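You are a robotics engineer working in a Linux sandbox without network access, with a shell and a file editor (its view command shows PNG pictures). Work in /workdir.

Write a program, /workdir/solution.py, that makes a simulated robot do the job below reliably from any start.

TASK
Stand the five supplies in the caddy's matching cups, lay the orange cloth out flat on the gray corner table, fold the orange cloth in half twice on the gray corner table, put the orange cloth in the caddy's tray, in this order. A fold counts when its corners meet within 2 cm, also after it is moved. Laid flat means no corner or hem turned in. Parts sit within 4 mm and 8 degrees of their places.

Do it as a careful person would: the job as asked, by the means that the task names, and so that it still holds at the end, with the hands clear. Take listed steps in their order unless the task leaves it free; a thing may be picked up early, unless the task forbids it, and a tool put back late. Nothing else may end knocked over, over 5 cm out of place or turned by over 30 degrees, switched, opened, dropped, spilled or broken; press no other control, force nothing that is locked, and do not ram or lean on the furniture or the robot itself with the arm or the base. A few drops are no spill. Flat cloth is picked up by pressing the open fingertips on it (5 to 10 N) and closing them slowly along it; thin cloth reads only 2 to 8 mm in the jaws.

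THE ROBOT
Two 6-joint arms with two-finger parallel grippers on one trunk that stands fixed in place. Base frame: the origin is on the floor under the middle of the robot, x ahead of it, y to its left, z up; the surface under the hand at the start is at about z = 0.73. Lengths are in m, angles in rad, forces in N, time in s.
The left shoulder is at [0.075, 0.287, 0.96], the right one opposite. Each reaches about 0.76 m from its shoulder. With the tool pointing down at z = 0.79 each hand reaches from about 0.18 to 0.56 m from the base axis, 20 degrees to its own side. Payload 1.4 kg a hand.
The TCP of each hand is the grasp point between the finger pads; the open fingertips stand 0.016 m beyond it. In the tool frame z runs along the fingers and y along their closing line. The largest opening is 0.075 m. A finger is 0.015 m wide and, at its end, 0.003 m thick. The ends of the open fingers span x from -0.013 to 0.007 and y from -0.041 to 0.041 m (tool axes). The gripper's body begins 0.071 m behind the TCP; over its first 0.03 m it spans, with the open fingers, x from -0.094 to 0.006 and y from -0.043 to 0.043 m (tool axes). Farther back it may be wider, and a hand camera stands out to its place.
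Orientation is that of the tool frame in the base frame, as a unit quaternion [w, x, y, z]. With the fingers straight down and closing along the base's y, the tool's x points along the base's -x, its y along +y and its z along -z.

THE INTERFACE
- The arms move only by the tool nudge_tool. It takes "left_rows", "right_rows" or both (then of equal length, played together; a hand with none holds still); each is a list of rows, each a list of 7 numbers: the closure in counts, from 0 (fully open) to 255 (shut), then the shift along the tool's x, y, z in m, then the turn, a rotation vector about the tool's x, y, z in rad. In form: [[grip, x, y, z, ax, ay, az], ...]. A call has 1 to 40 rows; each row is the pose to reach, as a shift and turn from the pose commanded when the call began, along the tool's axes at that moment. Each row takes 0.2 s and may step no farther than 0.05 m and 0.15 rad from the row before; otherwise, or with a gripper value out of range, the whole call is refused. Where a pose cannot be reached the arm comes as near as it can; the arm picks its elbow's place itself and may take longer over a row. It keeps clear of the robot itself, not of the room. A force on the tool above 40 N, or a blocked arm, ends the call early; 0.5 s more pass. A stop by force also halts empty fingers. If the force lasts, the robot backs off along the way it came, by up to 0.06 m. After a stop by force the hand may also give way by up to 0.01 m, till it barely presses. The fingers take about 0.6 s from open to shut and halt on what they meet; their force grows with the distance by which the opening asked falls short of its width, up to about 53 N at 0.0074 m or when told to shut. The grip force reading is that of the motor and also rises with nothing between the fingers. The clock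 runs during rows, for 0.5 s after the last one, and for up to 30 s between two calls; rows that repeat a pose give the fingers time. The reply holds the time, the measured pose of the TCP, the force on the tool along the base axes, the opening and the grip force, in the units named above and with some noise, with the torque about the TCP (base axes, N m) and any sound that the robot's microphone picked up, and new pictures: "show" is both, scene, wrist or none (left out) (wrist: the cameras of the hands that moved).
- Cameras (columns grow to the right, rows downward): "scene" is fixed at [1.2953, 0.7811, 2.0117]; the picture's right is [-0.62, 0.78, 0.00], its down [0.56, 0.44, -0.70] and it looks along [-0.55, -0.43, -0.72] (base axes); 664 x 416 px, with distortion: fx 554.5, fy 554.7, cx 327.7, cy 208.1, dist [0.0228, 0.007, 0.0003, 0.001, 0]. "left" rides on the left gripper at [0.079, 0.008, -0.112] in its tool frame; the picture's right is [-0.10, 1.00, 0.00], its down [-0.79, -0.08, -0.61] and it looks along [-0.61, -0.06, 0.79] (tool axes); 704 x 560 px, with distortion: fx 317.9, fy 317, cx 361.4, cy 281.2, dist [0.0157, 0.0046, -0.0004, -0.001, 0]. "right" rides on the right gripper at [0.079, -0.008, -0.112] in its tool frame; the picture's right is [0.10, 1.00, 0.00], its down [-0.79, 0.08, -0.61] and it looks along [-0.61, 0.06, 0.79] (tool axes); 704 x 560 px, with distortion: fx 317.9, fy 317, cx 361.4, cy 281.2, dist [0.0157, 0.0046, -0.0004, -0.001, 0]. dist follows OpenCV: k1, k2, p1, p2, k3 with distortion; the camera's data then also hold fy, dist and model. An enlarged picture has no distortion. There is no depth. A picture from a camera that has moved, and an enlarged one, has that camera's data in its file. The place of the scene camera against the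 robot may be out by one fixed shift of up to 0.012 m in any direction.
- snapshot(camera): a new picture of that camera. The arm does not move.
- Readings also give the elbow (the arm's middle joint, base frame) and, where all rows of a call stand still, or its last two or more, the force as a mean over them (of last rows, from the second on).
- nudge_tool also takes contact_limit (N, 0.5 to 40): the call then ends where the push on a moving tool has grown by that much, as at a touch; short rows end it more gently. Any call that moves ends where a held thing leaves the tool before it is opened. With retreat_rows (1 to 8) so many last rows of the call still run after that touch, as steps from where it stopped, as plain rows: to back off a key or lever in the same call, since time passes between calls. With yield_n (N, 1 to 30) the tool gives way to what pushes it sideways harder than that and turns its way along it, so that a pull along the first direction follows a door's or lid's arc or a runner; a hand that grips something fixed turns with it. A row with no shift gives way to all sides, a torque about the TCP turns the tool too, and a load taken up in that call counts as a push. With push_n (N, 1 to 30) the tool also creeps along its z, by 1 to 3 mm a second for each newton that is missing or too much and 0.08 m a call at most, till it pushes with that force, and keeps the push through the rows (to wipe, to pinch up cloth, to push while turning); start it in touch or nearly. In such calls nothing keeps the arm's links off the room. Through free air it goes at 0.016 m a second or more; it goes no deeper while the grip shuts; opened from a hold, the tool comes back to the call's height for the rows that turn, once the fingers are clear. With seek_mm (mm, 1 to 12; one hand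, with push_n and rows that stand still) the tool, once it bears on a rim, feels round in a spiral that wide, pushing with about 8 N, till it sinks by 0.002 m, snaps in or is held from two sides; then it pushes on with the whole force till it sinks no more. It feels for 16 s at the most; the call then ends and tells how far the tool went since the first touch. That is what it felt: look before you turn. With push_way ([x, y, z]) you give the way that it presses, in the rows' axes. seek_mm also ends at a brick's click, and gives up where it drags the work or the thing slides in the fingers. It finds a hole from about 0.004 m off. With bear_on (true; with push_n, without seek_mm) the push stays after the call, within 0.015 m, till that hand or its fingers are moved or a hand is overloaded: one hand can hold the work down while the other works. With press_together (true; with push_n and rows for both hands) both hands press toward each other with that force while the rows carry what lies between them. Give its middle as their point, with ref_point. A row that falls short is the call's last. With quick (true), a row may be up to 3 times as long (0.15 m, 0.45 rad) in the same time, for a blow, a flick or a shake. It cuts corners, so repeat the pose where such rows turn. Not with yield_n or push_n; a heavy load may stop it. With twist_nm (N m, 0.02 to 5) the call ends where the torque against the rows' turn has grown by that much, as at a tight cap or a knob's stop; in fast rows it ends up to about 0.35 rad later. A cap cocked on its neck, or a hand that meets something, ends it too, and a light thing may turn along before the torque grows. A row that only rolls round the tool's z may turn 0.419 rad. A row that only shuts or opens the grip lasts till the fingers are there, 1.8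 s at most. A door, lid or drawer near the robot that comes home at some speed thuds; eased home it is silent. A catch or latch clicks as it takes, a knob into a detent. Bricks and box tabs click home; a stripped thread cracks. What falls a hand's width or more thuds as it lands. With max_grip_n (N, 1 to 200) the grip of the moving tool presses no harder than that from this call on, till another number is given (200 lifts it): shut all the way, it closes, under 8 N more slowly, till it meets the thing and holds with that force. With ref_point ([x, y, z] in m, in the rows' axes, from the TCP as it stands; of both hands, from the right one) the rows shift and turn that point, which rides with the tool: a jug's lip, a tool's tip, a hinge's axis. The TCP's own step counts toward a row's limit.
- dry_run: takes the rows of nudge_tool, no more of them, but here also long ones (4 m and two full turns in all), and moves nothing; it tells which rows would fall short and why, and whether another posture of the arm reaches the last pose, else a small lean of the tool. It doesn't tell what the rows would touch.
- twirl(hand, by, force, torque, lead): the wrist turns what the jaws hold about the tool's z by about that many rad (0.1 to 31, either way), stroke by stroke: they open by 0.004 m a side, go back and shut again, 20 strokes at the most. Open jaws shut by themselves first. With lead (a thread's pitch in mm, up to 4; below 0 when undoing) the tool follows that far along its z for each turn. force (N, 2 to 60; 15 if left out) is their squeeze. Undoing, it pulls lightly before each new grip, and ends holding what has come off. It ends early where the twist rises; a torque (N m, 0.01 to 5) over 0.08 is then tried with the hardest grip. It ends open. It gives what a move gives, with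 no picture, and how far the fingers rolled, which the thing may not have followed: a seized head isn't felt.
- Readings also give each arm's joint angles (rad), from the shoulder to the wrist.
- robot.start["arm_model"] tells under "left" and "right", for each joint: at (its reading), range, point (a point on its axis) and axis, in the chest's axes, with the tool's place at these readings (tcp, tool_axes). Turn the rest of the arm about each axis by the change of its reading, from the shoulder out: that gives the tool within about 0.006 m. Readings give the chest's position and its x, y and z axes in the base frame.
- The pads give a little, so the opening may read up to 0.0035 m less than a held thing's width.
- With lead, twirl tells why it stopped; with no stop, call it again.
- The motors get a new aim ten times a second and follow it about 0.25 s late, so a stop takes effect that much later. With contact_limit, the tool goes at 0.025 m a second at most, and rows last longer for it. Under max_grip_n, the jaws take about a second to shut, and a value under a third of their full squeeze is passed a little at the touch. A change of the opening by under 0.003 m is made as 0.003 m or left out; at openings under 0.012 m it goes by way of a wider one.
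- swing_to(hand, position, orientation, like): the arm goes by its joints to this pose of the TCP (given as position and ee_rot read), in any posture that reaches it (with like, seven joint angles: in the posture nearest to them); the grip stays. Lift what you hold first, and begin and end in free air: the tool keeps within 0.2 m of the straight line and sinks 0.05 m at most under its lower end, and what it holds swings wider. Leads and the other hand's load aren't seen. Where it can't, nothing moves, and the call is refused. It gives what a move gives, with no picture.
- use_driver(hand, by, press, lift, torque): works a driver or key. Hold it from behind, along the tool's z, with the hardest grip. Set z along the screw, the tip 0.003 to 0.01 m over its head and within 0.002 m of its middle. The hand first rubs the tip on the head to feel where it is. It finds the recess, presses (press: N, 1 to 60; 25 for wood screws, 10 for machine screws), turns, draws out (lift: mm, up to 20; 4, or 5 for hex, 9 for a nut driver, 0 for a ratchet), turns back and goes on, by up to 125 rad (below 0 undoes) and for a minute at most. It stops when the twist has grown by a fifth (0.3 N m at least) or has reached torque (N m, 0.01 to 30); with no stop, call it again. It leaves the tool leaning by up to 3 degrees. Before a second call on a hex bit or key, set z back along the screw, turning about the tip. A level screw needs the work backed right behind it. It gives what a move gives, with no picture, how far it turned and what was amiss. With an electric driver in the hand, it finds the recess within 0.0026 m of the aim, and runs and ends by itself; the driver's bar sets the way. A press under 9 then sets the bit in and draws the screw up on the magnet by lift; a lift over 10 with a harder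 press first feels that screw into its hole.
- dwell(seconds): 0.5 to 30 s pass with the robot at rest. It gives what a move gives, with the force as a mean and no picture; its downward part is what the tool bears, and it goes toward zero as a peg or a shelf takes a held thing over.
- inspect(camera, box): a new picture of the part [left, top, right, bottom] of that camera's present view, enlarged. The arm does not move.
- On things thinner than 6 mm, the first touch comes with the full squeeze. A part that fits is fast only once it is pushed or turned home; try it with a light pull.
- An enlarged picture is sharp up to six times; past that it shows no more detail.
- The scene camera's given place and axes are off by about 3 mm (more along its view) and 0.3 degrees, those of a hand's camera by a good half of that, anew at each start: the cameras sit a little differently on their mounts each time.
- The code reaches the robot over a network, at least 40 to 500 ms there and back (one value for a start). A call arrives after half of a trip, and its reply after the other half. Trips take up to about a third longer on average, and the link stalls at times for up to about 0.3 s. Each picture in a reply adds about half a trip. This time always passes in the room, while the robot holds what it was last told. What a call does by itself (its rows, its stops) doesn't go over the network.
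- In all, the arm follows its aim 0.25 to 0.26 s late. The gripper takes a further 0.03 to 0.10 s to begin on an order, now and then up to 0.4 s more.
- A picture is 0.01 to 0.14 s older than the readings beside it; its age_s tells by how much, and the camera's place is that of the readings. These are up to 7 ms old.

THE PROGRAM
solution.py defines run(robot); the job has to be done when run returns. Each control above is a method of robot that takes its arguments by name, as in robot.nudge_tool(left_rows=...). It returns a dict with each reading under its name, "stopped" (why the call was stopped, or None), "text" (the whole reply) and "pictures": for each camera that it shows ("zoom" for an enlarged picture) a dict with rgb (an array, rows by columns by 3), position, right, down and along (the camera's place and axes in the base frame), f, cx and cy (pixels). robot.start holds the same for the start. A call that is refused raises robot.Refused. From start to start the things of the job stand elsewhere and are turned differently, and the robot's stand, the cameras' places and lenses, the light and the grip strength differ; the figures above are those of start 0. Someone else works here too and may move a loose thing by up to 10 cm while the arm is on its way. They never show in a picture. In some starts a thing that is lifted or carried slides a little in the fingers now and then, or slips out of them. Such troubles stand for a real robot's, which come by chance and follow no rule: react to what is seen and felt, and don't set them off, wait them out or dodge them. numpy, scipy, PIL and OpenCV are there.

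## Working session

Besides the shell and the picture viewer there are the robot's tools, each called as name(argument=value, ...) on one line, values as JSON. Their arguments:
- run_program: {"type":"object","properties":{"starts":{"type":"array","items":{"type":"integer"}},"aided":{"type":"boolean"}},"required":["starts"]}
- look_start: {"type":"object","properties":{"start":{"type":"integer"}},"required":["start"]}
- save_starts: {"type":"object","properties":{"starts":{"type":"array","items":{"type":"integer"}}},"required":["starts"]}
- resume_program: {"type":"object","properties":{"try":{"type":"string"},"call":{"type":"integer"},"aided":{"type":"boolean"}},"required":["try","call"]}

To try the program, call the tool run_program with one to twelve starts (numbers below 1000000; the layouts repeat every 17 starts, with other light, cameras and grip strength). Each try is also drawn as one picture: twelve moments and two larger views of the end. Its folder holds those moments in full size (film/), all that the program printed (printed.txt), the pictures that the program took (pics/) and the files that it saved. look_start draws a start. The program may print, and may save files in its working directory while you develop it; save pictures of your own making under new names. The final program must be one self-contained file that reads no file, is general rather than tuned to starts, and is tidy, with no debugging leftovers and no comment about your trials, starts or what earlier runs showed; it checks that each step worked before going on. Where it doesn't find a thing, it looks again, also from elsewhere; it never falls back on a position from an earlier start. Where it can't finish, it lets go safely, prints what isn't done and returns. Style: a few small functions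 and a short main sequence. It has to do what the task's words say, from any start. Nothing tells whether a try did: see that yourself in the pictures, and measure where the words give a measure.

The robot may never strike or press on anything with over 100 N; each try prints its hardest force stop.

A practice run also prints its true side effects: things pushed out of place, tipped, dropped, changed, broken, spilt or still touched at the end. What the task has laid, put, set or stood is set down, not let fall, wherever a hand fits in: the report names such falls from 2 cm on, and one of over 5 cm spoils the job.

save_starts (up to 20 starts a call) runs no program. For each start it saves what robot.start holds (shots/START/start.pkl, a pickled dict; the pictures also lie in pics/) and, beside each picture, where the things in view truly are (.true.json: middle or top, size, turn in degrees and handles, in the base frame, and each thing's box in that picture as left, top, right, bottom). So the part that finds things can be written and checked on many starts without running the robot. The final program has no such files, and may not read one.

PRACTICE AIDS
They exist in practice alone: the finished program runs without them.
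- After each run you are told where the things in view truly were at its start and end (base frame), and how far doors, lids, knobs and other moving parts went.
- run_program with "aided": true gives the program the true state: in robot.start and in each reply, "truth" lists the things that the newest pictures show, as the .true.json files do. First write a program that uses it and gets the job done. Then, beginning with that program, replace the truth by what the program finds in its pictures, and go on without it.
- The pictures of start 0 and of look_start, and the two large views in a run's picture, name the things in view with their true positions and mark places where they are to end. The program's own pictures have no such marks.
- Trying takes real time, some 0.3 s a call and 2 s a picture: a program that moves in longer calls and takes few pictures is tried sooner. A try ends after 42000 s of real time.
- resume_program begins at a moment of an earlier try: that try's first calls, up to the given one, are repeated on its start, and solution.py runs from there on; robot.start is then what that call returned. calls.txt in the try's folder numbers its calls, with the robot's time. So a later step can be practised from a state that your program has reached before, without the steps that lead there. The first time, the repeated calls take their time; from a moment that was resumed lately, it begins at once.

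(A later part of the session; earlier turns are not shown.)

```bash
cd /workdir; cat src/a_base.py
```

```text
"""Stands five supplies in a caddy's cups, lays a cloth flat, folds it twice and puts it in the caddy's tray.

Everything is found with the hand cameras. The caddy doubles as the calibration target of both arms.
A pose is a pair (position, axes as the columns of a matrix) in the base frame.
"""
import copy
import itertools

import cv2
import numpy as np
from scipy.ndimage import gaussian_filter1d, map_coordinates
from scipy.optimize import least_squares
from scipy.spatial import ConvexHull
from scipy.spatial.transform import Rotation

TABLE = .73
TRANSIT = TABLE + .2
UP = np.array([0., 0., 1.])
FULL_OPENING = .075
FINGERTIP = .016
CAMERA = np.array([.079, 0, -.112])
HUES = dict(red=(2, 14, .3), orange=(26, 11, .4), yellow=(52, 12, .4), green=(125, 38, .15),  # hue, spread, least saturation
            teal=(186, 17, .2), blue=(218, 16, .3), purple=(266, 24, .25))


class Failed(Exception):
    """A step did not work."""


# ---------------------------------------------------------------- geometry

def turn(vector):
    return Rotation.from_rotvec(vector).as_matrix()


def turn_of(matrix):
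    return Rotation.from_matrix(matrix).as_rotvec()


def norm(v):
    return np.linalg.norm(v, axis=-1)


def unit(v):
    return v / (norm(v)[..., None] + 1e-12)


def way(heading):
    return np.array([np.cos(heading), np.sin(heading), 0.])


def heading_of(v):
    return np.arctan2(v[1], v[0])


def level(point, z):
    return np.array([point[0], point[1], z])


def hand_axes(heading, tilt=0.):
    """Tool axes with the fingers down, leaning toward `heading` by `tilt`, and the camera behind them."""
    return turn(heading * UP) @ np.diag([-1., 1., -1.]) @ turn([0, -tilt, 0])


def frame_of(axis, side):
    """Axes with z along `axis` and y as near to `side` as can be."""
    x = unit(np.cross(side, axis))
    return np.transpose([x, np.cross(unit(axis), x), unit(axis)])


def raised(pose, by):
    return pose[0] + by * UP, pose[1]


def twisted(pose, twist):
    return pose[0] + twist[:3], turn(twist[3:]) @ pose[1]


def between(a, b, share):
    return a[0] + share * (b[0] - a[0]), a[1] @ turn(share * turn_of(a[1].T @ b[1]))


def apart(a, b):
    """How far two poses differ, a turn of 1 rad counting as 6 cm."""
    return norm(a[0] - b[0]) + .06 * norm(turn_of(a[1].T @ b[1]))


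def lever(point, pivot):
    """Maps a small shift and turn about `pivot` to the twist that it gives at `point`."""
    return np.block([[np.eye(3), np.cross(point - pivot, np.eye(3))], [np.zeros((3, 3)), np.eye(3)]])


def cross_entropy(score, mean, cov, floor, rounds, count=600):
    """Maximises score(samples, round) by refitting a Gaussian to its best samples."""
    rng = np.random.default_rng(0)
    for step in range(rounds):
        samples = rng.multivariate_normal(mean, cov, count)
        best = samples[np.argsort(-score(samples, step))[:count // 25]]
        mean, cov = best.mean(0), 1.5 * np.cov(best.T) + np.diag(np.square(floor))
    return mean


# ---------------------------------------------------------------- the robot

def box(x, y, z):
    return np.array(list(itertools.product(x, y, z)))


def hand_parts(opening):
    """The corners of the hand's convex parts in the tool frame: fingertips, finger roots, plate, motors and camera."""
    knuckle = box((-.035, .007), (0, .008), [-.012])
    tip = np.r_[box((-.013, .005), (0, .003), [FINGERTIP]), knuckle]
    root = np.r_[knuckle, box((-.098, .007), (0, .025), (-.05, -.06))]
    return [(part + [0, opening / 2, 0]) * [1, side, 1] for part in (tip, root) for side in (1, -1)] + [
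        box((-.098, .007), (-.045, .045), (-.061, -.1)), box((-.11, .02), (-.065, .065), (-.13, -.22)),
        np.r_[CAMERA + box((-.012, .012), (-.02, .02), (-.012, .012)), box([0], (-.02, .02), (-.085, -.125))]]


class Arm:
    """One arm: its kinematics, its latest readings and how far these are from the truth."""
    JOINTS = [0, 1, 3, 4, 5, 6]
    MASSES = np.array([1.4, 1., .45, .4, .7])
    SAG = np.array([0, .4, .4, 8, 13, 0]) * 1e-3
    STIFFNESS = np.array([80, 80, 80, 20, 10, 10])
    BACKLASH = np.array([1.7, .4, 0, .3, .5, .8]) * 1e-3

    def __init__(self, side, start, errors):
        model, chest = start['arm_model'][side], np.array(start['chest position'])
        self.side, self.errors = side, errors
        self.zero, self.limits, points, axes = (np.array(model[k])[self.JOINTS] for k in ('at', 'range', 'point', 'axis'))
        self.points, self.axes = points + chest, unit(axes)
        self.tool = model['tcp'] + chest, Rotation.from_matrix(np.transpose(model['tool_axes'])).as_matrix()
        self.limits[2, 0] = .25  # keeps the elbow from straightening
        self.shoulder, self.opening = self.points[0], FULL_OPENING
        self.q, self.last_way = self.zero, np.zeros(6)
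        self.read(start)

    def read(self, reply):
        q = np.array(reply[self.side + '_joint angles'])[self.JOINTS]
        self.last_way = np.where(abs(q - self.q) > .002, np.sign(q - self.q), self.last_way)
        self.q, self.width = q, reply[self.side + '_width']
        w, *xyz = reply[self.side + '_ee_rot']
        self.reading = np.array(reply[self.side + '_position']), Rotation.from_quat([*xyz, w]).as_matrix()

    def chain(self, q):
        """The tool's pose, and a point on and the direction of each joint's axis."""
        axes, shift, points, lines = np.eye(3), np.zeros(3), [], []
        for line, point, angle in zip(self.axes, self.points, q - self.zero):
            points.append(axes @ point + shift)
            lines.append(axes @ line)
            axes = axes @ cv2.Rodrigues(line * angle)[0]
            shift = points[-1] - axes @ point
        return (axes @ self.tool[0] + shift, axes @ self.tool[1]), np.array(points), np.array(lines)

    def solve(self, pose, q=None, margin=.07):
        """Joint angles that reach the pose (near q, if that is given), or None."""
        if q is None:
            swing = heading_of(pose[0] - self.shoulder) - heading_of(self.tool[0] - self.shoulder)
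            q = np.r_[self.zero[0] + swing * self.axes[0, 2], .6, 1.4, 1., self.zero[4], 0]
        for _ in range(25):
            (p, axes), points, lines = self.chain(q)
            miss = np.r_[pose[0] - p, cv2.Rodrigues(pose[1] @ axes.T)[0].ravel()]
            if abs(miss).max() < 5e-4:
                return q
            jacobian = np.c_[np.cross(lines, p - points), lines]
            step = np.linalg.solve(jacobian @ jacobian.T + 2e-4 * np.eye(6), jacobian @ miss)
            q = np.clip(q + step * min(1, .6 / abs(step).max()), self.limits[:, 0] + margin, self.limits[:, 1] - margin)
        return None

    def can_follow(self, poses, q=None):
        """Whether straight moves through the poses stay in reach."""
        q = self.solve(poses[0], q, 0)
        for a, b in zip(poses, poses[1:]):
            count = 1 + int(norm(b[0] - a[0]) / .08 + norm(turn_of(a[1].T @ b[1])) / .5)
            for k in range(count):
                q = q if q is None else self.solve(between(a, b, (k + 1) / count), q)
        return q is not None

    def leaned(self, pose):
        """The pose with the fingers swung outward just enough to be in reach."""
        axis = np.cross(way(heading_of(pose[0] - self.shoulder)), UP)
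        options = ((pose[0], turn(angle * axis) @ pose[1]) for angle in np.arange(0, 1, .1))
        return next((option for option in options if self.solve(option, margin=.13) is not None), pose)

    def route(self, pose, height):
        """Poses that lead straight up to `height`, across as the joints would go, and straight down to the pose."""
        ends = [[self.leaned((level(p, max(p[2], z)), axes)) for z in (min(p[2] + .04, height), height)] for p, axes in (self.pose, pose)]
        a, b = (self.solve(end[1], margin=0) for end in ends)
        across = [] if a is None or b is None else [self.chain(a + share * (b - a))[0] for share in (.25, .5, .75)]
        stops = ends[0] + [self.leaned((level(p, max(p[2], height)), axes)) for p, axes in across] + ends[1][::-1] + [pose]
        return [b for a, b in zip([self.pose] + stops, stops) if apart(a, b) > .001] or [pose]

    def straining(self, force):
        """The reading to aim for so that the soft joints push on what the fingertips touch with this force."""
        (p, axes), points, lines = self.chain(self.q)
        torques = np.cross(lines, p + FINGERTIP * axes[:, 2] - points) @ force
        q, turned = self.chain(self.q + torques / self.STIFFNESS)[0]
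        return self.reading[0] + q - p, turned @ axes.T @ self.reading[1]

    def error_model(self, q):
        """The twist from read to true pose is known + gain @ errors (joint offsets, then the arm's seat)."""
        (p, axes), points, lines = self.chain(q)
        jacobian = np.c_[np.cross(lines, p - points), lines].T
        centres = np.array([points[1:3].mean(0), points[2:4].mean(0), points[4], points[5], p + axes @ [-.03, 0, -.09]])
        load = [(np.cross(centres[max(j - 1, 0):] - points[j], -9.81 * UP) @ lines[j]) @ self.MASSES[max(j - 1, 0):]
                for j in range(6)]
        return jacobian @ (self.SAG * load - self.BACKLASH * self.last_way), np.c_[jacobian, lever(p, self.shoulder)]

    def error_at(self, q):
        known, gain = self.error_model(q)
        return known + gain @ self.errors

    @property
    def pose(self):
        return twisted(self.reading, self.error_at(self.q))

    def readings_for(self, poses):
        """What the readings will be when the tool truly is at these poses."""
        q, result = self.q, []
        for pose in poses:
            solved = self.solve(twisted(pose, -self.error_at(q)), q, 0)
            q = q if solved is None else solved
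            result.append(twisted(pose, -self.error_at(q)))
        return result

    def row(self, reading):
        p, axes = self.reading
        closure = 255 * np.clip(1 - self.opening / FULL_OPENING, 0, 1)
        return [float(x) for x in (closure, *(axes.T @ (reading[0] - p)), *turn_of(axes.T @ reading[1]))]


class Rig:
    """Both arms and one Kalman filter for the caddy's place (x, y, yaw) and the arms' errors."""
    ARM_SPREAD = [.012, .012, .012, .04, .04, .045, .015, .01, .006, .012, .018, .012]

    def __init__(self, robot):
        self.robot, self.supplies, self.soft = robot, new_supplies(), np.zeros((0, 3))
        self.state = np.zeros(27)
        self.cov = np.diag(np.r_[.02, .02, .1, self.ARM_SPREAD, self.ARM_SPREAD]) ** 2
        self.slots = dict(left=slice(3, 15), right=slice(15, 27))
        self.left, self.right = self.arms = [Arm(side, robot.start, self.state[slot]) for side, slot in self.slots.items()]
        for arm in self.arms:  # the tool's position, unlike its axes, is read to some millimetres
            self.update(self.gain(arm, arm.error_model(arm.q)[1])[:3], np.zeros(3), np.eye(3) * .006 ** 2)

    def gain(self, arm, part):
        whole = np.zeros((6, 27))
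        whole[:, self.slots[arm.side]] = part
        return whole

    def update(self, gain, surprise, noise):
        blend = self.cov @ gain.T @ np.linalg.inv(gain @ self.cov @ gain.T + noise)
        self.state += blend @ surprise
        self.cov -= blend @ gain @ self.cov
        return gain @ blend @ surprise

    @property
    def caddy(self):
        return level(self.state, TABLE), turn(self.state[2] * UP)

    def call(self, control, **arguments):
        reply = getattr(self.robot, control)(**arguments)
        for arm in self.arms:
            arm.read(reply)
        return reply

    def play(self, rows, **options):
        return self.call('nudge_tool', **{arm.side + '_rows': r for arm, r in rows.items()}, **options)

    def move(self, paths, step=.035, **options):
        """Takes each arm through its list of poses, all in step. Returns why that was cut short, or None."""
        marks = {arm: [arm.reading] + arm.readings_for(poses) for arm, poses in paths.items()}
        tracks = {arm: [] for arm in paths}
        for legs in zip(*(zip(m, m[1:]) for m in marks.values())):
            count = 1 + int(max(max(norm(b[0] - a[0]) / step, norm(turn_of(a[1].T @ b[1])) / .12) for a, b in legs))
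            for arm, (a, b) in zip(paths, legs):
                tracks[arm] += [between(a, b, (k + 1) / count) for k in range(count)]
        for first in range(0, len(tracks[arm]), 36):
            rows = {arm: [arm.row(r) for r in track[first:first + 36]] for arm, track in tracks.items()}
            stopped = self.play(rows, **options)['stopped']
            if stopped or any(norm(arm.reading[0] - track[:first + 36][-1][0]) > .03 for arm, track in tracks.items()):
                return stopped or 'fell short'

    def allows(self, paths):
        """Whether the robot would follow the paths without coming too near to itself."""
        rows = {arm.side + '_rows': [arm.row(r) for r in arm.readings_for(poses)] for arm, poses in paths.items()}
        try:
            return 'fall short' not in self.robot.dry_run(**rows)['text']
        except self.robot.Refused:
            return False

    def settle(self, targets, within=.002, tries=4):
        """Repeats small moves till the soft arms have truly arrived."""
        for _ in range(tries):
            off = {arm: [pose] for arm, pose in targets.items() if apart(arm.pose, pose) > within}
            if off:
                self.move(off, step=.02)

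    def press(self, arms, force):
        """Bears down with so many newtons more; a negative force eases off again."""
        aims = {arm: arm.straining(-force * UP) for arm in arms}
        return self.play({arm: [arm.row(between(arm.reading, aims[arm], k / 4)) for k in (1, 2, 3, 4)] for arm in arms})

    def set_fingers(self, arms, opening, rows=1, **options):
        plan = {arm: [] for arm in arms}
        for arm in arms:
            for arm.opening in np.linspace(arm.opening, opening, rows + 1)[1:]:
                plan[arm].append(arm.row(arm.reading))
        return self.play(plan, **options)

    def look(self, arm):
        return View(arm, self.play({arm: [arm.row(arm.reading)]}, show='wrist')['pictures'][arm.side])


class View:
    """A hand camera's picture, undistorted, with the hand's pose and a mask of what the hand leaves free."""

    def __init__(self, arm, picture):
        self.arm, self.reading, self.error = arm, arm.reading, arm.error_model(arm.q)
        self.correction = np.zeros(6)
        p, axes = arm.reading
        self.mount = (picture['position'] - p) @ axes, axes.T @ np.transpose([picture[k] for k in ('right', 'down', 'along')])
        self.lens = np.array([[picture['f'], 0, picture['cx'] - .5],
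                              [0, picture.get('fy', picture['f']), picture['cy'] - .5], [0, 0, 1]])
        self.rgb, self.whole = (cv2.undistort(image, self.lens, np.array(picture.get('dist', [0.] * 5)))
                               for image in (picture['rgb'], np.ones(picture['rgb'].shape[:2], np.uint8)))
        self.hand = [self.pixels(part) for part in hand_parts(arm.width)[:5]]
        self.free, self.maps = self.without(self.hand).free, {}

    def without(self, shapes):
        """The same view with just these convex shapes masked out."""
        view, free = copy.copy(self), self.whole.copy()
        for pixels in shapes:
            cv2.fillConvexPoly(free, cv2.convexHull(pixels.round().astype(np.int32)), 0)
        view.free, view.maps = cv2.erode(free, np.ones((5, 5), np.uint8), borderValue=0), {}
        return view

    @property
    def pose(self):
        return twisted(self.reading, self.error[0] + self.error[1] @ self.arm.errors + self.correction)

    @property
    def eye(self):
        p, axes = self.pose
        return p + axes @ self.mount[0]

    def pixels(self, local):
        seen = (local - self.mount[0]) @ self.mount[1] @ self.lens.T
        return seen[..., :2] / np.maximum(seen[..., 2:], .01)

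    def project(self, points):
        p, axes = self.pose
        return self.pixels((points - p) @ axes)

    def ground(self, pixels, z=TABLE):
        """Where the pixels' rays meet the level plane at height z."""
        rays = np.c_[pixels, np.ones(len(pixels))] @ (self.pose[1] @ self.mount[1] @ np.linalg.inv(self.lens)).T
        return self.eye + rays * (z - self.eye[2]) / np.minimum(rays[:, 2:], -.05)

    def colour(self, name):
        """How surely each pixel has the named colour, from 0 to 1."""
        if name not in self.maps:
            smooth = cv2.GaussianBlur(self.rgb, (0, 0), .7).astype(np.float32) / 255
            h, s, v = cv2.split(cv2.cvtColor(smooth, cv2.COLOR_RGB2HSV))
            if name == 'white':
                pale = v * (1 - 1.5 * s)
                share = np.clip(2.5 * pale / np.median(pale[(s < .25) & (v > .25)]) - 2.6, 0, 1)
            else:
                hue, spread, saturation = HUES[name]
                share = np.exp(-(((h - hue + 180) % 360 - 180) / spread) ** 4)
                share *= np.clip((s - saturation) / .2, 0, 1) * np.clip(v / .08 - .5, 0, 1)
            self.maps[name] = share
        return self.maps[name] * self.free

    def layers(self, name, blur):
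        """Red, green, blue and the share of the named colour or of a white label on it, blurred."""
        if (name, blur) not in self.maps:
            share = self.colour(name)
            share = np.maximum(share, .8 * self.colour('white') * cv2.dilate(share, np.ones((41, 41), np.uint8)))
            self.maps[name, blur] = cv2.GaussianBlur(np.float32(np.dstack([self.rgb, share])), (0, 0), .8 * blur)
        return self.maps[name, blur]


def sample(image, pixels):
    return map_coordinates(image, np.moveaxis(pixels[..., ::-1], -1, 0), order=1)


def plane(z, cell, low=(.1, -.9), high=(.9, .75)):
    """A grid of points on a level plane; its rows run along x."""
    x, y = np.meshgrid(np.arange(low[0], high[0], cell), np.arange(low[1], high[1], cell), indexing='ij')
    return np.stack([x, y, np.full_like(x, z)], -1)


def look_at(point, heading, tilt, distance, lead=.28):
    """The pose from which the point is seen `lead` rad ahead of the fingers' direction."""
    axes = hand_axes(heading, tilt)
    return point - axes @ (CAMERA + distance * np.array([-np.sin(lead), 0, np.cos(lead)])), axes


# ---------------------------------------------------------------- the caddy

CUPS = dict(blue=(.0915, .0125), red=(.057, .010), yellow=(.012, .023), purple=(-.0375, .0145), white=(-.084, .020))
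CUP_ROW, RIM, FLOOR = .102, .024, .004
PLATE, TRAY_END = (.107, .135), .065
CONTRAST = dict(green=(-.5, 1, -.5), blue=(0, -.7, 1), red=(1, -1, 0), yellow=(1, 0, -.3),
                purple=(.5, -.7, .7), white=(.5, 0, .5))


def caddy_outline(eye):
    """Points, tangents and colours of the caddy's silhouette and cup rims seen from `eye`, all in its own frame."""
    (x, y), found = PLATE, []
    corners = np.array([(-x, -y, 0), (x, -y, 0), (x, TRAY_END, 0), (x, y, 0), (-x, y, 0), (-x, TRAY_END, 0), (-x, -y, 0)])
    for a, b, height in zip(corners, corners[1:], (RIM, RIM, FLOOR, FLOOR, FLOOR, RIM)):
        along = unit(b - a)
        facing = (eye - a) @ np.cross(along, UP) > 0
        for point in a + np.arange(.015, norm(b - a) - .01, .008)[:, None] * along:
            if not (facing and point[1] == -y and abs(point[0]) < .07):  # the label breaks this edge
                found.append((point + UP * (.0015 if facing else height - .0005), along, 'green'))
    for name, (x, radius) in CUPS.items():
        for out in map(way, np.arange(20) * np.pi / 10):
            found.append(([x, CUP_ROW, RIM - .0005] + out * (radius + .0011), np.cross(UP, out), name))
    return map(np.array, zip(*found))


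def search_caddy(view):
    """The caddy's rough x, y and yaw by matching its plan against the view, and how well that matches."""
    cell = .005
    grid = plane(TABLE + .015, cell)
    pixels = view.project(grid)
    layers = [2 * view.colour('green') - view.free, sum(view.colour(name) for name in CUPS if name != 'white')]
    seen = np.float32([sample(layer, pixels) for layer in layers])
    patch, results = plane(0, cell, (-.2, -.2), (.2025, .2025)), []
    for yaw in np.arange(-np.pi, np.pi, .07):
        x, y, _ = np.moveaxis(patch @ turn(yaw * UP), -1, 0)
        outside = np.maximum(abs(x) - PLATE[0], abs(y) - PLATE[1])
        cups = np.any([np.hypot(x - at, y - CUP_ROW) < radius + .008 for at, radius in CUPS.values()], 0)
        plan = np.float32([(outside < 0) * ~cups * 1. - (outside > 0) * (outside < .025), 3. * cups])
        match = sum(cv2.filter2D(a, -1, b, borderType=cv2.BORDER_CONSTANT) for a, b in zip(seen, plan))
        results.append((match.max() / (outside < 0).sum(), *grid.reshape(-1, 3)[match.argmax(), :2], yaw))
    return max(results)


def fit_caddy(view, caddy, cov):
    """The twist of the hand that lays the caddy's outline on the picture, and its covariance; or None."""
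    origin, axes = caddy
    p, hand = view.pose
    points, tangents, names = caddy_outline((view.eye - origin) @ axes)
    points, tangents, edge = points @ axes.T + origin, tangents @ axes.T, names == 'green'

    def seen(places, twists):
        return view.pixels((places - p - twists[..., None, :3]) @ turn(twists[..., 3:]) @ hand)

    across = .006 * np.cross(tangents[edge], UP)

    def overlap(twists, step):
        blur = lambda image: cv2.GaussianBlur(image, (0, 0), max(6 - step, 1.5))
        green = blur(view.colour('green') - .5 * view.free)
        total = (sample(green, seen(points[edge] - across, twists)) - sample(green, seen(points[edge] + across, twists))).sum(1)
        for name in CUPS:
            total += sample(blur(view.colour(name)), seen(points[names == name], twists)).sum(1) * (.6 if name == 'white' else 2)
        return total - .5 * (twists @ np.linalg.inv(cov) * twists).sum(1)

    twist = cross_entropy(overlap, np.zeros(6), cov, [.0007] * 3 + [.002] * 3, 8)
    weights, prior = np.array([CONTRAST[name] for name in names]), np.linalg.cholesky(np.linalg.inv(4 * cov)).T
    for reach in 6, 4, 3, 2.5:
        at = seen(points, twist)
        along = unit(seen(points + 1e-4 * tangents, twist) - at)
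        targets, normals, ok = trace(view, at, along, reach, weights, ~edge)

        def misses(x):
            return ((seen(points, x) - targets) * normals).sum(1)[ok]

        fit = least_squares(lambda x: np.r_[misses(x), .5 * prior @ x], twist, loss='cauchy', f_scale=max(.4, reach / 8), x_scale=.01)
        twist = fit.x
    good = abs(misses(twist)) < 1.2
    if good.sum() < max(35, .45 * (sample(view.free, at) > .9).sum()) or (~edge[ok] & good).sum() < 12:
        return None
    return twist, .6 ** 2 * np.linalg.inv(fit.jac.T @ fit.jac)


def trace(view, at, along, reach, weights=None, ridge=None):
    """Looks across each point of an outline for any edge nearby, or for a falling edge or a ridge of weighted colours."""
    normals = along[:, ::-1] * [-1, 1]
    offsets = np.arange(-reach - 4, reach + 4.01, .125)
    line = at[:, None] + normals[:, None] * offsets[:, None]
    image = view.rgb.astype(np.float32)
    values = sum(cv2.remap(image, np.float32(line + k * along[:, None]), None, cv2.INTER_CUBIC) for k in (-1, 0, 1)) / 3
    slope, bend = 8 * gaussian_filter1d(values, 7, 1, 1), 64 * gaussian_filter1d(values, 10, 1, 2)
    strength = norm(slope) if weights is None else -(np.where(ridge[:, None, None], bend, slope) * weights[:, None]).sum(2)
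    strength = strength[:, 32:-32]
    best = strength.argmax(1)
    ok = (strength.max(1) > 3) & (best > 0) & (best < strength.shape[1] - 1) & (sample(view.free, line).min(1) > 0)
    return at + normals * offsets[32 + best, None], normals, ok


def sight_caddy(rig, view, in_front=()):
    """Refines the filter and the view's own pose by the caddy in it, searching anew if that has moved."""
    noise = np.diag([.001] * 3 + [.0025] * 3) ** 2
    place, cov = rig.state[:3], rig.cov.copy()
    in_front = [*in_front, *(s.surface(s.in_cup(rig.caddy)) for s in rig.supplies if s.done)]
    clear = view.without(view.hand + [view.project(points) for points in in_front])
    for anew in (False, True) if place.any() else (True,):
        if anew:
            match, *place = search_caddy(view)
            if match < .3:
                return False
            cov[:3], cov[:, :3] = 0, 0
            cov[:3, :3] = np.diag([.012, .012, .07]) ** 2
        origin, gain = level(place, TABLE), rig.gain(view.arm, view.error[1])
        gain[:, :3] = -lever(view.pose[0], origin)[:, [0, 1, 5]]
        expected = gain @ cov @ gain.T + noise
        fit = fit_caddy(clear, (origin, turn(place[2] * UP)), expected + 4 * noise)
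        if fit and (anew or fit[0] @ np.linalg.solve(expected + fit[1], fit[0]) < 40):
            rig.state[:3], rig.cov = place, cov
            view.correction = fit[0] - rig.update(gain, fit[0], noise + fit[1])
            return True
    return False


def visit(rig, arm, poses):
    """Takes the arm to the first of the poses that it can reach; tells whether there was one."""
    for pose in poses:
        path = arm.solve(pose) is not None and {arm: arm.route(pose, TRANSIT)}
        if path and rig.allows(path):
            rig.move(path, step=.045)
            return True
    return False


def park(rig, *arms):
    """Raises the hands and takes them to their own sides."""
    homes = {arm: (np.array([.28, 1.4 * arm.shoulder[1], 1.02]), hand_axes(0)) for arm in arms}
    rig.move({arm: [arm.leaned((level(arm.pose[0], max(arm.pose[0][2], .96)), arm.pose[1])), homes[arm]] for arm in arms}, step=.045)


def calibrate(rig, arm):
    """Views the caddy from several sides, till its place and this arm's errors are known."""
    sightings = 0
    for swing, tilt, shift in (0, .2, 0), (.9, .15, .15), (-.9, .15, -.15), (0, .6, .3), (.5, .45, -.3), (-.5, .45, 0), (0, 0, 0):
        point = rig.caddy[0] if rig.state[:3].any() else np.array([.42, -.18 + shift, TABLE])
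        heading = heading_of(point - arm.shoulder)
        if visit(rig, arm, (look_at(point, heading + swing * less, tilt + more, .37)
                            for less in (1, .6) for more in (0, .2, -.2, -.4, .4))):
            sightings += sight_caddy(rig, rig.look(arm))
        if sightings == 4:
            return
    if sightings < 2:
        raise Failed('the caddy was not found')
```

```bash
cd /workdir; cat src/b_find.py src/c_plan.py
```

```text
# ---------------------------------------------------------------- finding the supplies

BEVEL = .001


class Supply:
    """A round body with a cap. Its place is six numbers: its middle, then its axis toward the cap."""

    def __init__(self, name, colour, length, radius, seam, cap_radius, grip):
        self.name, self.colour, self.radius, self.half = name, colour, radius, length / 2
        self.seam, self.grip = seam - self.half, grip - self.half
        self.sections = ([(-self.half, self.half, radius)] if cap_radius == radius else
                         [(-self.half, self.seam, radius), (self.seam, self.half, cap_radius)])
        self.place, self.done = None, False

    def resting(self, point, heading=None, z=TABLE + .003):
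        """Its place when it stands at the point, or lies there with its cap toward `heading`."""
        return np.r_[level(point, z + self.half), UP] if heading is None else np.r_[level(point, z + self.radius), way(heading)]

    def in_cup(self, caddy):
        return self.resting(caddy[0] + caddy[1] @ [CUPS[self.colour][0], CUP_ROW, 0], z=TABLE + FLOOR)

    def surface(self, place):
        """Points that cover its sides."""
        out = np.array([way(angle) for angle in np.arange(16) * np.pi / 8])
        points = [h * UP + radius * out for low, high, radius in self.sections for h in np.linspace(low, high, 2 + int((high - low) / .006))]
        return place[:3] + np.concatenate(points) @ body_axes(place).T

    def outline(self, places, eye):
        """For each place, the silhouette of each section as a loop of points."""
        middle, axis = places[:, None, :3], unit(places[:, None, 3:])
        along = ((eye - middle) * axis).sum(2, keepdims=True)
        near = eye - middle - along * axis
        arc, side, loops = np.linspace(-.9, .9, 9)[:, None], np.linspace(.07, .93, 7)[:, None], []
        for low, high, radius in self.sections:
            edge = np.arccos(np.minimum(radius / norm(near), 1))[..., None]
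            end = lambda faces_eye: np.where(faces_eye, np.pi - (np.pi - edge) * arc, edge * arc)
            angle = np.concatenate([end(along < low), edge + 0 * side, end(along > high)[:, ::-1], 0 * side - edge], 1)
            low, high = (at + sign * BEVEL * np.minimum(1, abs(along - at) / norm(near)[..., None]) for at, sign in ((low, 1), (high, -1)))
            height = low + (high - low) * np.r_[0 * arc, side, 0 * arc + 1, side[::-1]]
            loops.append(middle + height * axis + radius * (np.cos(angle) * unit(near) + np.sin(angle) * np.cross(axis, unit(near))))
        return np.stack(loops, 1)

    def match(self, view, places, blur):
        """How well the view's colours and edges bear out each place: up to 1, and 0 where nothing can be seen."""
        layers = view.layers(self.colour, blur)
        loops = view.project(self.outline(places, view.eye))
        along = np.roll(loops, -1, 2) - np.roll(loops, 1, 2)
        out = unit(along)[..., ::-1] * [-1, 1] * blur
        core = (loops + loops.mean(2, keepdims=True)) / 2
        inner, outer, core, free = (cv2.remap(image, np.float32(at).reshape(len(places), -1, 2), None, cv2.INTER_LINEAR) for image, at in
                                    ((layers, loops - out), (layers, loops + out), (layers, core), (view.free, loops)))
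        step = norm(inner[..., :3] - outer[..., :3])
        value = .45 * step / (step + 25) + .5 * (inner[..., 3] - outer[..., 3]) + .3 * core[..., 3] - .25
        weight = norm(along).reshape(len(places), -1)
        return 2 * (value * weight * free).sum(1) / weight.sum(1)

    def fit(self, views, place, cov, blurs):
        """The place near the given one that fits the views best, and its match in each."""
        prior = np.linalg.inv(cov)

        def score(places, step):
            off = places - place
            return sum(self.match(view, places, blurs[step]) for view in views) - .004 * (off @ prior * off).sum(1)

        found = cross_entropy(score, place, cov, [.0002] * 3 + [.003] * 3, len(blurs), 400)
        root, loops = np.linalg.cholesky(prior).T, lambda view, x: view.project(self.outline(x[None], view.eye))[0]
        for reach in 4, 3, 2:
            edges = [trace(view, at.reshape(-1, 2), unit(np.roll(at, -1, 1) - np.roll(at, 1, 1)).reshape(-1, 2), reach)
                     for view in views for at in [loops(view, found)]]

            def misses(x):
                off = [((loops(view, x).reshape(-1, 2) - at) * normals).sum(1)[ok] for view, (at, normals, ok) in zip(views, edges)]
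                return np.r_[np.concatenate([np.sign(d) * np.sqrt(np.log1p((4 * d / reach) ** 2)) for d in off]), root @ (x - place)]

            found = least_squares(misses, found, x_scale=np.sqrt(np.diag(cov)), max_nfev=8).x
        found[3:] = unit(found[3:])
        return found, np.array([self.match(view, found[None], 1.5)[0] for view in views])

    def seam_depth(self, view, place):
        """How dark a line shows where the cap's seam would be."""
        near = unit(np.cross(place[3:], np.cross(view.eye - place[:3], place[3:])))
        ring = self.radius * turn(np.linspace(-.7, .7, 9)[:, None] * place[3:]) @ near
        pixels = view.project(place[:3] + ring + (self.seam + np.arange(-.006, .006, .0005))[:, None, None] * place[3:])
        bright = (sample(np.float32(view.rgb.max(2)), pixels) * sample(view.free, pixels)).mean(1)
        return (np.minimum(bright[:-10], bright[10:]) - bright[5:-5]).max()

    def find(self, views, caddy):
        """Searches the views for it, standing or lying, and notes its place if it is there."""
        cell = .005
        grid = plane(TABLE + .018, cell)
        votes, count = 0, .7
        for view in views:
            pixels = view.project(grid)
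            votes, count = votes + sample(view.colour(self.colour), pixels), count + sample(view.free, pixels)
        votes = np.float32(votes / count * (norm((grid - self.in_cup(caddy)[:3])[..., :2]) > self.radius + .015))
        peaks = cv2.GaussianBlur(votes, (0, 0), .7 * self.radius / cell) - cv2.GaussianBlur(votes, (0, 0), 3 * self.radius / cell)
        results = []
        for _ in range(6 if self.colour == 'white' else 2):
            peak = grid.reshape(-1, 3)[peaks.argmax()]
            peaks[norm(grid - peak) < .04] = 0
            around = peak + plane(0, .006, (-.024, -.024), (.025, .025)).reshape(-1, 3)
            for headings in [None], np.arange(0, np.pi, .26):
                places = np.array([self.resting(point, heading) for point in around for heading in headings])
                scores = sum(self.match(view, places, 3) for view in views)
                results.append((scores.max(), places[scores.argmax()]))
        cov = np.diag([.005, .005, .004, .1, .1, .1]) ** 2
        fits = [self.fit(views, place, cov, (3, 3, 2, 2, 1.5, 1.5)) for _, place in sorted(results, key=lambda r: -r[0])[:2]]
        place, scores = max(fits, key=lambda fit: fit[1].sum())
        if (scores > .5).sum() >= 2:
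            self.place = self.checked(views, place)[0]

    def checked(self, views, place):
        """Its place near the given one, with the cap's end told anew if it lies, and its match."""
        lean = .012 if place[5] > .995 else .05
        cov = np.diag([.006, .006, .003, lean, lean, lean]) ** 2
        axes = [UP] if place[5] > .995 else [place[3:]] if place[5] > .6 else [place[3:], -place[3:]]
        fits = [self.fit(views, np.r_[place[:3], axis], cov, (4, 3, 3, 2, 2, 1.5)) for axis in axes]
        return max(fits, key=lambda fit: fit[1].sum() if len(self.sections) > 1 else sum(self.seam_depth(v, fit[0]) for v in views))


def body_axes(place):
    return frame_of(place[3:], way(heading_of(place[3:]) + np.pi / 2))


def new_supplies():
    return [Supply('oil bottle', 'blue', .070, .0105, .0515, .0065, .044),
            Supply('grease jar', 'yellow', .045, .021, .030, .021, .040),
            Supply('needle tube', 'red', .075, .008, .056, .008, .062),
            Supply('alcohol bottle', 'white', .095, .018, .077, .0113, .067),
            Supply('glue stick', 'purple', .085, .0125, .0665, .0125, .072)]


def soft_heap(views):
    """Points that fill what every view shows as teal cloth."""
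    grid = np.concatenate([plane(z, .012).reshape(-1, 3) for z in np.arange(TABLE + .01, TABLE + .13, .015)])
    teal = sum(sample(cv2.morphologyEx(v.colour('teal'), cv2.MORPH_CLOSE, np.ones((15, 15))), v.project(grid)) for v in views)
    seen = sum(sample(v.free, v.project(grid)) for v in views)
    return grid[(seen > 1) & (teal > .8 * seen)]


def survey(rig, first=None):
    """Looks at one part of the table after another till every supply that is not in its cup has been seen."""
    arm, views = rig.right, []
    arm.opening = 0
    spots = [first] * (first is not None) + [(.44, -.5), (.29, -.53), rig.caddy[0], (.56, -.28), (.42, .08), (.3, -.7)]
    for spot in spots:
        point = level(spot, TABLE + .03)
        for swing in -.9, .9:
            heading = heading_of(point - arm.shoulder)
            if visit(rig, arm, (look_at(point, heading + swing * less, tilt, distance)
                                for less in (1, .6) for distance in (.4, .34) for tilt in (.2, .05, .35, .5, -.15))):
                views.append(rig.look(arm))
        for supply in rig.supplies:
            if not supply.done and len(views) > 1:
                supply.find(views[-6:], rig.caddy)
        if all(s.done or s.place is not None for s in rig.supplies):
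            break
    if not len(rig.soft):
        rig.soft = soft_heap(views)


# ---------------------------------------------------------------- planning the grips

def in_hand(pose, place):
    return np.r_[(place[:3] - pose[0]) @ pose[1], place[3:] @ pose[1]]


def in_room(pose, held):
    return np.r_[pose[0] + pose[1] @ held[:3], pose[1] @ held[3:]]


def holding(place, held, spin):
    """The hand's pose when a supply that sits at `held` in the tool frame is at `place`, spun so far about its axis."""
    axes = body_axes(place) @ turn(spin * UP) @ frame_of(held[3:], [0, 1, 0]).T
    return place[:3] - axes @ held[:3], axes


def holdings(place, held):
    """The ways to hold it there: all round if it stands, else from above."""
    if place[5] > .9:
        return [holding(place, held, spin) for spin in np.arange(24) * np.pi / 12]
    return [min((holding(place, held, spin) for spin in (0, np.pi)), key=lambda pose: pose[1][2, 2])]


class Planner:
    """Chooses how the right hand takes one supply and where it sets it down, clear of everything else."""

    def __init__(self, rig, supply):
        self.rig, self.supply, self.opening = rig, supply, 2 * supply.radius + .016
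        (origin, axes), (x, y) = rig.caddy, PLATE
        corners = np.array([(-x, -y), (x, -y), (x, TRAY_END), (-x, TRAY_END), (-x, -y), (-x, CUP_ROW), (x, CUP_ROW)])
        walls = np.concatenate([np.linspace(corners[k], corners[k + 1], 30) for k in (0, 1, 2, 3, 5)])
        others = [s.surface(s.in_cup(rig.caddy) if s.done else s.place) for s in rig.supplies
                  if s is not supply and (s.done or s.place is not None)]
        groups = [(origin + np.c_[walls, np.full(len(walls), RIM - .004)] @ axes.T, 0), (rig.soft, .02)] + [(o, 0) for o in others]
        self.points = np.concatenate([points for points, _ in groups])
        self.give = np.concatenate([np.full(len(points), give) for points, give in groups])
        parts = hand_parts(self.opening)
        self.faces = [np.unique(ConvexHull(part).equations.round(5), axis=0) for part in parts]
        self.corners = np.concatenate(parts[2:])
        spots = origin + np.array([(0, -.035, 0), (-.04, -.045, 0), (.04, -.045, 0), (0, 0, 0), (0, -.07, 0)]) @ axes.T
        self.spots = [spot for spot in spots if all(norm((o - spot)[:, :2]).min() > .06 for o in others)]

    def room(self, pose):
        """The least gap between the open hand and the table or anything on it."""
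        p, axes = pose
        near = norm(self.points - p) < .25
        local = np.c_[(self.points[near] - p) @ axes, np.ones(near.sum())].T
        gaps = [((faces @ local).max(0) + self.give[near]).min(initial=1) for faces in self.faces]
        return min(*gaps, p[2] + (self.corners @ axes[2]).min() - TABLE - .008)

    def cost(self, pose):
        p, axes = pose
        reach = [norm((point - self.rig.right.shoulder)[:2]) for point in (p, p - .2 * axes[:, 2])]
        if reach[1] > max(.44, reach[0] + .02):  # the wrist would swing out over unseen ground
            return np.inf
        roll = 1 - axes[:2, 0] @ unit((self.rig.right.shoulder - p)[:2])
        return (max(0, .012 - self.room(pose)) / .004) ** 2 + 6 * (1 + axes[2, 2]) + .3 * roll + 3 * apart((p, self.rig.right.pose[1]), pose)

    def cheapest(self, options, limit):
        """Of options that are tuples of poses, the cheapest one under the limit that the arm can reach."""
        arm = self.rig.right
        for cost, poses in sorted(((sum(map(self.cost, poses)), poses) for poses in options), key=lambda o: o[0]):
            if cost >= limit:
                break
            if all(arm.solve(raised(pose, up), margin=.12) is not None for pose in poses for up in (.035, 0)):
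                if all(self.rig.allows({arm: arm.route(pose, TRANSIT)}) for pose in poses):
                    return cost, poses[0]
        return np.inf, None

    def grips(self, place, angle, along):
        """Poses that grip the supply `along` its axis from its middle, with the fingers at this angle to it."""
        axis = np.array([-np.sin(angle), 0, -np.cos(angle)])
        return [raised(pose, .005 * (place[5] <= .9)) for pose in holdings(place, np.r_[-along * axis, axis])]

    def releases(self, goal, held):
        supply, floor = self.supply, TABLE + FLOOR
        if goal == 'cup':
            return [(pose,) for pose in holdings(supply.in_cup(self.rig.caddy), held)]
        if goal == 'stand':
            return [(pose,) for spot in self.spots for pose in holdings(supply.resting(spot, z=floor), held)]
        places = [supply.resting(spot, heading, floor) for spot in self.spots for heading in np.arange(12) * np.pi / 6]
        return [(*holdings(place, held), *self.grips(place, -.8, supply.grip)) for place in places]

    def plan(self):
        """Cost, grip and goal: straight to the cup, else stood in the tray, else laid there the right way round."""
        supply, best = self.supply, (np.inf, None, None)
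        if supply.place[5] > .9:
            upright = [(angle, supply.grip) for angle in (0, .15, .3, .45, -.2, .6, .75)]
            stages = ('cup', upright, 0), ('stand', upright, 10)
        else:
            across = [(side * np.pi / 2 + tilt, along) for tilt in (0, .25, -.25, .5) for side in (1, -1) for along in (0, .015, -.015)]
            stages = ('stand', [(angle, supply.grip) for angle in (-.8, -.72, -.88)], 0), ('lay', across, 8)
        for goal, choices, detour in stages:
            for angle, along in choices:
                limit = min(best[0], 60) - detour
                taking, grip = self.cheapest(zip(self.grips(supply.place, angle, along)), limit)
                if grip:
                    leaving, release = self.cheapest(self.releases(goal, in_hand(grip, supply.place)), limit - taking)
                    if release:
                        best = taking + leaving + detour, grip, goal
        return best
```

```bash
cd /workdir; cat src/d_supplies.py; echo ------; cat dev/dbg.py; echo ------; cat dev/exp7.py
```

```text
# ---------------------------------------------------------------- standing the supplies in their cups

def following(pose, old, new):
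    """The pose moved along with a supply that goes from the old place to the new one."""
    swing = turn(np.cross(old[3:], new[3:]))
    return new[:3] + swing @ (pose[0] - old[:3]), swing @ pose[1]


def holds(arm, supply):
    return abs(arm.width - 2 * supply.radius + .001) < .005


def take(rig, supply, grip, opening):
    """Checks the supply's place from close by and grips it. Returns where it sits in the hand, or None."""
    arm, old = rig.right, supply.place
    arm.opening, heading = opening, heading_of(-grip[1][:, 0])
    radial, tilt = heading_of(grip[0] - arm.shoulder), np.clip(np.arcsin(-grip[1][2, 0]), 0, .2)
    visit(rig, arm, (look_at(level(old, max(old[2], TABLE + .03)), h, tilt + more, .24, .3)
                     for h in (heading, radial) for more in (0, .15, .3, .45)))
    place, (match,) = supply.checked([rig.look(arm)], old)
    supply.place = place if match > (.6 if supply.colour == 'white' else .7) else None
    if supply.place is None or place[3:] @ old[3:] < .95:
        return None
    grip = following(grip, old, place)
    rig.move({arm: [arm.leaned((level(grip[0], TABLE + .13), grip[1])), raised(grip, .04)]})
    rig.settle({arm: raised(grip, .04)}, .004, 2)
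    rig.move({arm: [grip]}, step=.012)
    rig.settle({arm: grip}, .003, 3)
    held = in_hand(arm.pose, place) * [1, 0, 1, 1, 0, 1]
    rig.set_fingers([arm], 0, max_grip_n=25)
    supply.place = None
    return held if holds(arm, supply) else None


def regard(rig, supply, held, sunk=False):
    """Looks at the supply in the hand and at the caddy. Returns where the supply now sits and the view's correction."""
    view = rig.look(rig.right)
    rim = supply.in_cup(rig.caddy)[:3] + (RIM - FLOOR - supply.half) * UP
    cup = rim + (supply.radius + .007) * np.array([way(angle) for angle in np.arange(12) * np.pi / 6])
    bare, fits = view.without([view.project(np.r_[cup, cup - RIM * UP])] if sunk else []), []
    for wide in .4, 1, 2.5:
        spread = np.kron(np.eye(2), view.pose[1]) * [.003 * wide, .0015, .005 * wide, .06 * wide, .015, .06 * wide]
        place, (match,) = supply.fit([bare], in_room(view.pose, held), spread @ spread.T, (6, 4, 4, 3, 2, 2))
        fits.append((match - .03 * wide, in_hand(view.pose, place)))
    match, found = max(fits, key=lambda fit: fit[0])
    held = found if match > .35 else held
    sight_caddy(rig, view, [supply.surface(in_room(view.pose, held))])
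    return held, view.correction


def insert(rig, supply, held, release):
    """Lowers the supply into its cup, starting over if it lands on the rim. Tells whether it is in."""
    arm, depth = rig.right, RIM - FLOOR
    for attempt in range(5):
        rig.move({arm: [raised(release, depth + .02), raised(release, depth + .012)]}, step=.025)
        if not holds(arm, supply):
            return False
        held, correction = regard(rig, supply, held)
        seat = supply.in_cup(rig.caddy)
        release = twisted(following(release, in_room(release, held), seat), -correction)

        def off():
            """From the supply's foot to the middle of the cup's floor."""
            place = in_room(twisted(arm.pose, correction), held)
            return seat[:3] - place[:3] + supply.half * (place[3:] - UP)

        rig.move({arm: [raised(release, depth + .007)]}, step=.01)
        enter(rig, arm, off, depth, attempt)
        if off()[2] > .006 - depth:
            for _ in range(3):
                if off()[2] < -.0015:
                    rig.move({arm: [(arm.pose[0] + off() - .003 * UP, arm.pose[1])]}, step=.008)
            if holds(arm, supply) and seated(rig, supply, held):
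                return True
    return False


def seated(rig, supply, held):
    held, correction = regard(rig, supply, held, sunk=True)
    off = in_room(twisted(rig.right.pose, correction), held)[:3] - supply.in_cup(rig.caddy)[:3]
    return off[2] < .008 and norm(off[:2]) < .01


def put(rig, supply, held, goal):
    """Carries the supply to its cup or the tray and sets it down; the tray also takes what will not go in its cup."""
    arm, goals = rig.right, ['cup', 'stand', 'lay']
    goals, checked = goals[goals.index(goal):], False
    while goals and holds(arm, supply):
        planner = Planner(rig, supply)
        release = planner.cheapest(planner.releases(goals[0], held), 99)[1]
        if not release:
            goals.pop(0)
            continue
        over = arm.leaned((level(release[0], TRANSIT), release[1]))
        if not checked or apart(over, arm.pose) > .04:
            rig.move({arm: arm.route(over, TRANSIT)})
        if not checked:
            held, checked = regard(rig, supply, held)[0], True
        elif goals.pop(0) == 'cup':
            supply.done = insert(rig, supply, held, release)
            if supply.done:
                return
        else:
            rig.move({arm: [raised(release, .025)]})
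            rig.settle({arm: raised(release, .015)}, .005, 1)
            rig.move({arm: [raised(release, -.002)]}, step=.006)
            rig.settle({arm: raised(release, -.002)}, .005, 2)
            supply.place = in_room(arm.pose, held) if holds(arm, supply) else None
            return


def let_go(rig, opening):
    """Opens the right hand gently and draws it straight up."""
    arm = rig.right
    arm.opening = min(arm.width, opening)
    rig.set_fingers([arm], opening, 3)
    rig.move({arm: [arm.leaned(raised(arm.pose, .05))]}, step=.015)


def check_cups(rig):
    """Looks along the row of cups and notes which supplies truly stand in them."""
    arm, (origin, axes) = rig.right, rig.caddy
    arm.opening, point = 0, origin + axes @ [0, CUP_ROW, .03]
    if visit(rig, arm, (look_at(point, heading_of(axes[:, 1]) + swing, tilt, .3, .2)
                        for swing in (0, .4, -.4, 3.14) for tilt in (.4, .6, .2))):
        view = rig.look(arm)
        sight_caddy(rig, view)
        for supply in rig.supplies:
            seat = supply.in_cup(rig.caddy)
            place, (match,) = supply.checked([view], seat)
            supply.done = match > .4 and norm(place[:3] - seat[:3]) < .008


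def stand_supplies(rig):
    """Brings every supply to its cup, the standing and easy ones first."""
    last_seen = None
    for _ in range(22):
        if all(s.done for s in rig.supplies):
            check_cups(rig)
        if any(not s.done and s.place is None for s in rig.supplies):
            survey(rig, last_seen)
        plans = []
        for supply in sorted((s for s in rig.supplies if not s.done and s.place is not None), key=lambda s: s.place[5] < .9):
            planner = Planner(rig, supply)
            plans.append((*planner.plan(), supply, planner.opening))
            if plans[-1][0] < 5:
                break
        cost, grip, goal, supply, opening = min(plans, key=lambda plan: plan[0], default=[None] * 5)
        if not grip:
            break
        last_seen = supply.place[:3]
        held = take(rig, supply, grip, opening)
        if held is not None:
            put(rig, supply, held, goal)
        let_go(rig, opening)
    missing = [s.name for s in rig.supplies if not s.done]
    if missing:
        raise Failed('not in their cups: ' + ', '.join(missing))
------

# ---- dev helpers
import os,pickle,time
np.set_printoptions(suppress=True,precision=3,linewidth=200)
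START=int(os.getcwd().split('start')[-1]) if 'start' in os.getcwd() else 0
DBG=dict(n=0)
def tr(r,name): return next((t for t in r.get('truth',[]) if t['name']==name),None)
def zoom(rig,c,rad,name):
    robot=rig.robot
    if 's' not in DBG: DBG['s']=robot.start['pictures']['scene'] if 'scene' in robot.start.get('pictures',{}) else robot.snapshot(camera='scene')['pictures']['scene']
    p=DBG['s']; d=np.array(c)-p['position']; z=d@p['along']; u=np.array([p['f']*(d@p['right'])/z+p['cx'],p['f']*(d@p['down'])/z+p['cy']]); w=rad*p['f']/z
    H,W=p['rgb'].shape[:2]; u=np.clip(u,[w*1.3,w*.82],[W-1-w*1.3,H-1-w*.82])
    r=robot.inspect(camera='scene',box=[int(b) for b in(u[0]-w*1.3,u[1]-w*.82,u[0]+w*1.3,u[1]+w*.82)])
    DBG['n']+=1; cv2.imwrite('z%02d_%s.jpg'%(DBG['n'],name),r['pictures']['zoom']['rgb'][...,::-1]); return r
def keep(view,name):
    DBG['n']+=1; cv2.imwrite('z%02d_%s.jpg'%(DBG['n'],name),view.rgb[...,::-1])
def gaps(r):
    t=tr(r,'orange cloth')
    if not t: return None
    C=np.array(t['own_corners']); return [int(1e3*norm(C[i]-C[j])) for i,j in((0,1),(2,3),(1,2),(0,3),(0,2),(1,3))]
_call=Rig.call
def _logged(self,control,**k):
    r=_call(self,control,**k); DBG['c']=DBG.get('c',0)+1; DBG['r']=r
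    opts={a:(len(b) if a.endswith('rows') else np.round(b,2).tolist() if isinstance(b,list) else b) for a,b in k.items()}
    extra={a:b for a,b in r.items() if not a.startswith(('left','right','chest','stopped in')) and a not in('t','text','truth','pictures','stopped')}
    with open('trace.txt','a') as f:
        print(DBG['c'],r['t'],opts,*[f"| {a.side[0]} {a.pose[0]} q{a.q.round(2)} w{a.width} F{r[a.side+'_wrist_force']}" for a in self.arms if a.side+'_rows' in k],[l for l in r['text'].split('\n') if not l.startswith(('left_','right_','chest','t:','truth')) and 'png' not in l and 'joints allow' not in l and l] or '',file=f)
    #with open('texts.txt','a') as f: print(DBG['c'],[l for l in r['text'].split('\n') if not l.startswith(('left_','right_','chest','t:','truth'))],'\n',file=f)
    if r['t']>DBG.get('cap',400): raise TimeUp()
    return r
class TimeUp(Exception): pass
Rig.call=_logged
def dump(view,tag,**k):
    maps,view.maps=view.maps,{}
    with open('views.pkl','ab') as f: pickle.dump(dict(tag=tag,view=view.__dict__|dict(arm=view.arm.__dict__),truth=DBG['r'].get('truth'),**k),f)
    view.maps=maps
------

NAMES=dict(white='alcohol bottle',purple='glue stick',yellow='grease jar',red='needle tube',blue='oil bottle')
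mm=lambda v:np.round(np.array(v)*1e3,1).tolist()
def log(*a):
    with open('log.txt','a') as f: print('%.0f'%DBG['r']['t'],*a,file=f)
VAR=START//17%2*2
def enter(rig,arm,off,depth,attempt):
    gap=.005; var=VAR
    def lead():
        if var!=2: return 0*UP
        _,pts,lines=arm.chain(arm.q); d=np.cross(lines[1],arm.pose[0]-.06*UP-pts[1]); return level(d/d[2],0)*(-off()[2]-depth)
    n=0
    for n in range(7 if var!=1 else 3):
        e=off()+(depth+gap)*UP+lead()
        if norm(e[:2])<.001 and -.004<e[2]<.003: break
        e[2]*=not -.004<e[2]<.003
        rig.move({arm:[(arm.pose[0]+e,arm.pose[1])]})
    a=off()
    if var==0: rig.move({arm:[raised(arm.pose,off()[2]+.006)]},step=.03)
    if var==1:
        r=rig.play({arm:[arm.row(arm.reading)]*3},push_n=8,seek_mm=5,push_way=[float(x) for x in -arm.pose[1][2]]); log('seek',[l for l in r['text'].split('\n') if not l.startswith(('left_','right_','chest','t:','truth'))])
    if var==2:
        _,pts,lines=arm.chain(arm.q); d=np.cross(lines[1],arm.pose[0]-.06*UP-pts[1]); q=arm.q+np.eye(6)[1]*(off()[2]+.006)/d[2]
        (p0,R0),(p1,R1)=arm.chain(arm.q)[0],arm.chain(q)[0]; rig.play({arm:[arm.row((arm.reading[0]+p1-p0,R1@R0.T@arm.reading[1]))]})
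    b=off()
    if var!=1 and b[2]<.006-depth: rig.move({arm:[raised(arm.pose,-.012)]},step=.03)
    log('enter',var,attempt,'n',n,mm(a),mm(b),mm(off()),'IN' if off()[2]>.006-depth else 'RIM')
def wrap(name,show):
    f=globals()[name]
    def g(*a,**k):
        r=f(*a,**k); log(name,show(r,*a,**k)); return r
    globals()[name]=g
def _reg(r,rig,s,held0,**k):
    held,c=r; place=in_room(twisted(rig.right.pose,c),held); t=tr(DBG['r'],s.name); k=tr(DBG['r'],'green caddy'); o=''
    if t and k:
        C=(level(k['centre'],TABLE),turn(np.radians(k['yaw'])*UP)); o=f"err{mm(place[:3]-s.in_cup(rig.caddy)[:3]-(t['centre']-s.in_cup(C)[:3]))} tilt {np.degrees(np.arccos(place[5])):.0f}/{t['tilt']}"
    return f"{s.colour} held{mm(held[:3])} {np.degrees(np.arctan2(-held[3],-held[5])):.1f} d{mm((held-held0)[:3])} corr{mm(c[:3])} m{s.match(DBG['v'].without([]),place[None],1.5)[0]:.2f} w{rig.right.width} {o}"
_look=Rig.look
def _l(self,arm):
    v=_look(self,arm); DBG['v']=v; dump(v,'look',caddy=self.state[:3].copy()); return v
Rig.look=_l
wrap('regard',_reg); wrap('take',lambda r,rig,s,g,o:(s.colour,r is not None and mm(r[:3]),rig.right.width)); wrap('put',lambda r,rig,s,h,g:(s.colour,g,s.done))
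wrap('survey',lambda r,rig,*a:[(s.colour,s.place is not None and mm(s.place[:3]),s.place is not None and round(s.place[5],2)) for s in rig.supplies if not s.done]+[len(rig.soft)]); wrap('check_cups',lambda r,rig:[bool(s.done) for s in rig.supplies]); wrap('seated',lambda r,*a:r)
def run_supplies(robot):
    rig=Rig(robot); t0=time.time()
    rig.set_fingers(rig.arms,0); park(rig,*rig.arms); calibrate(rig,rig.right)
    try: stand_supplies(rig)
    except Failed as e: print(e)
    park(rig,rig.right); print('real',round(time.time()-t0))
```

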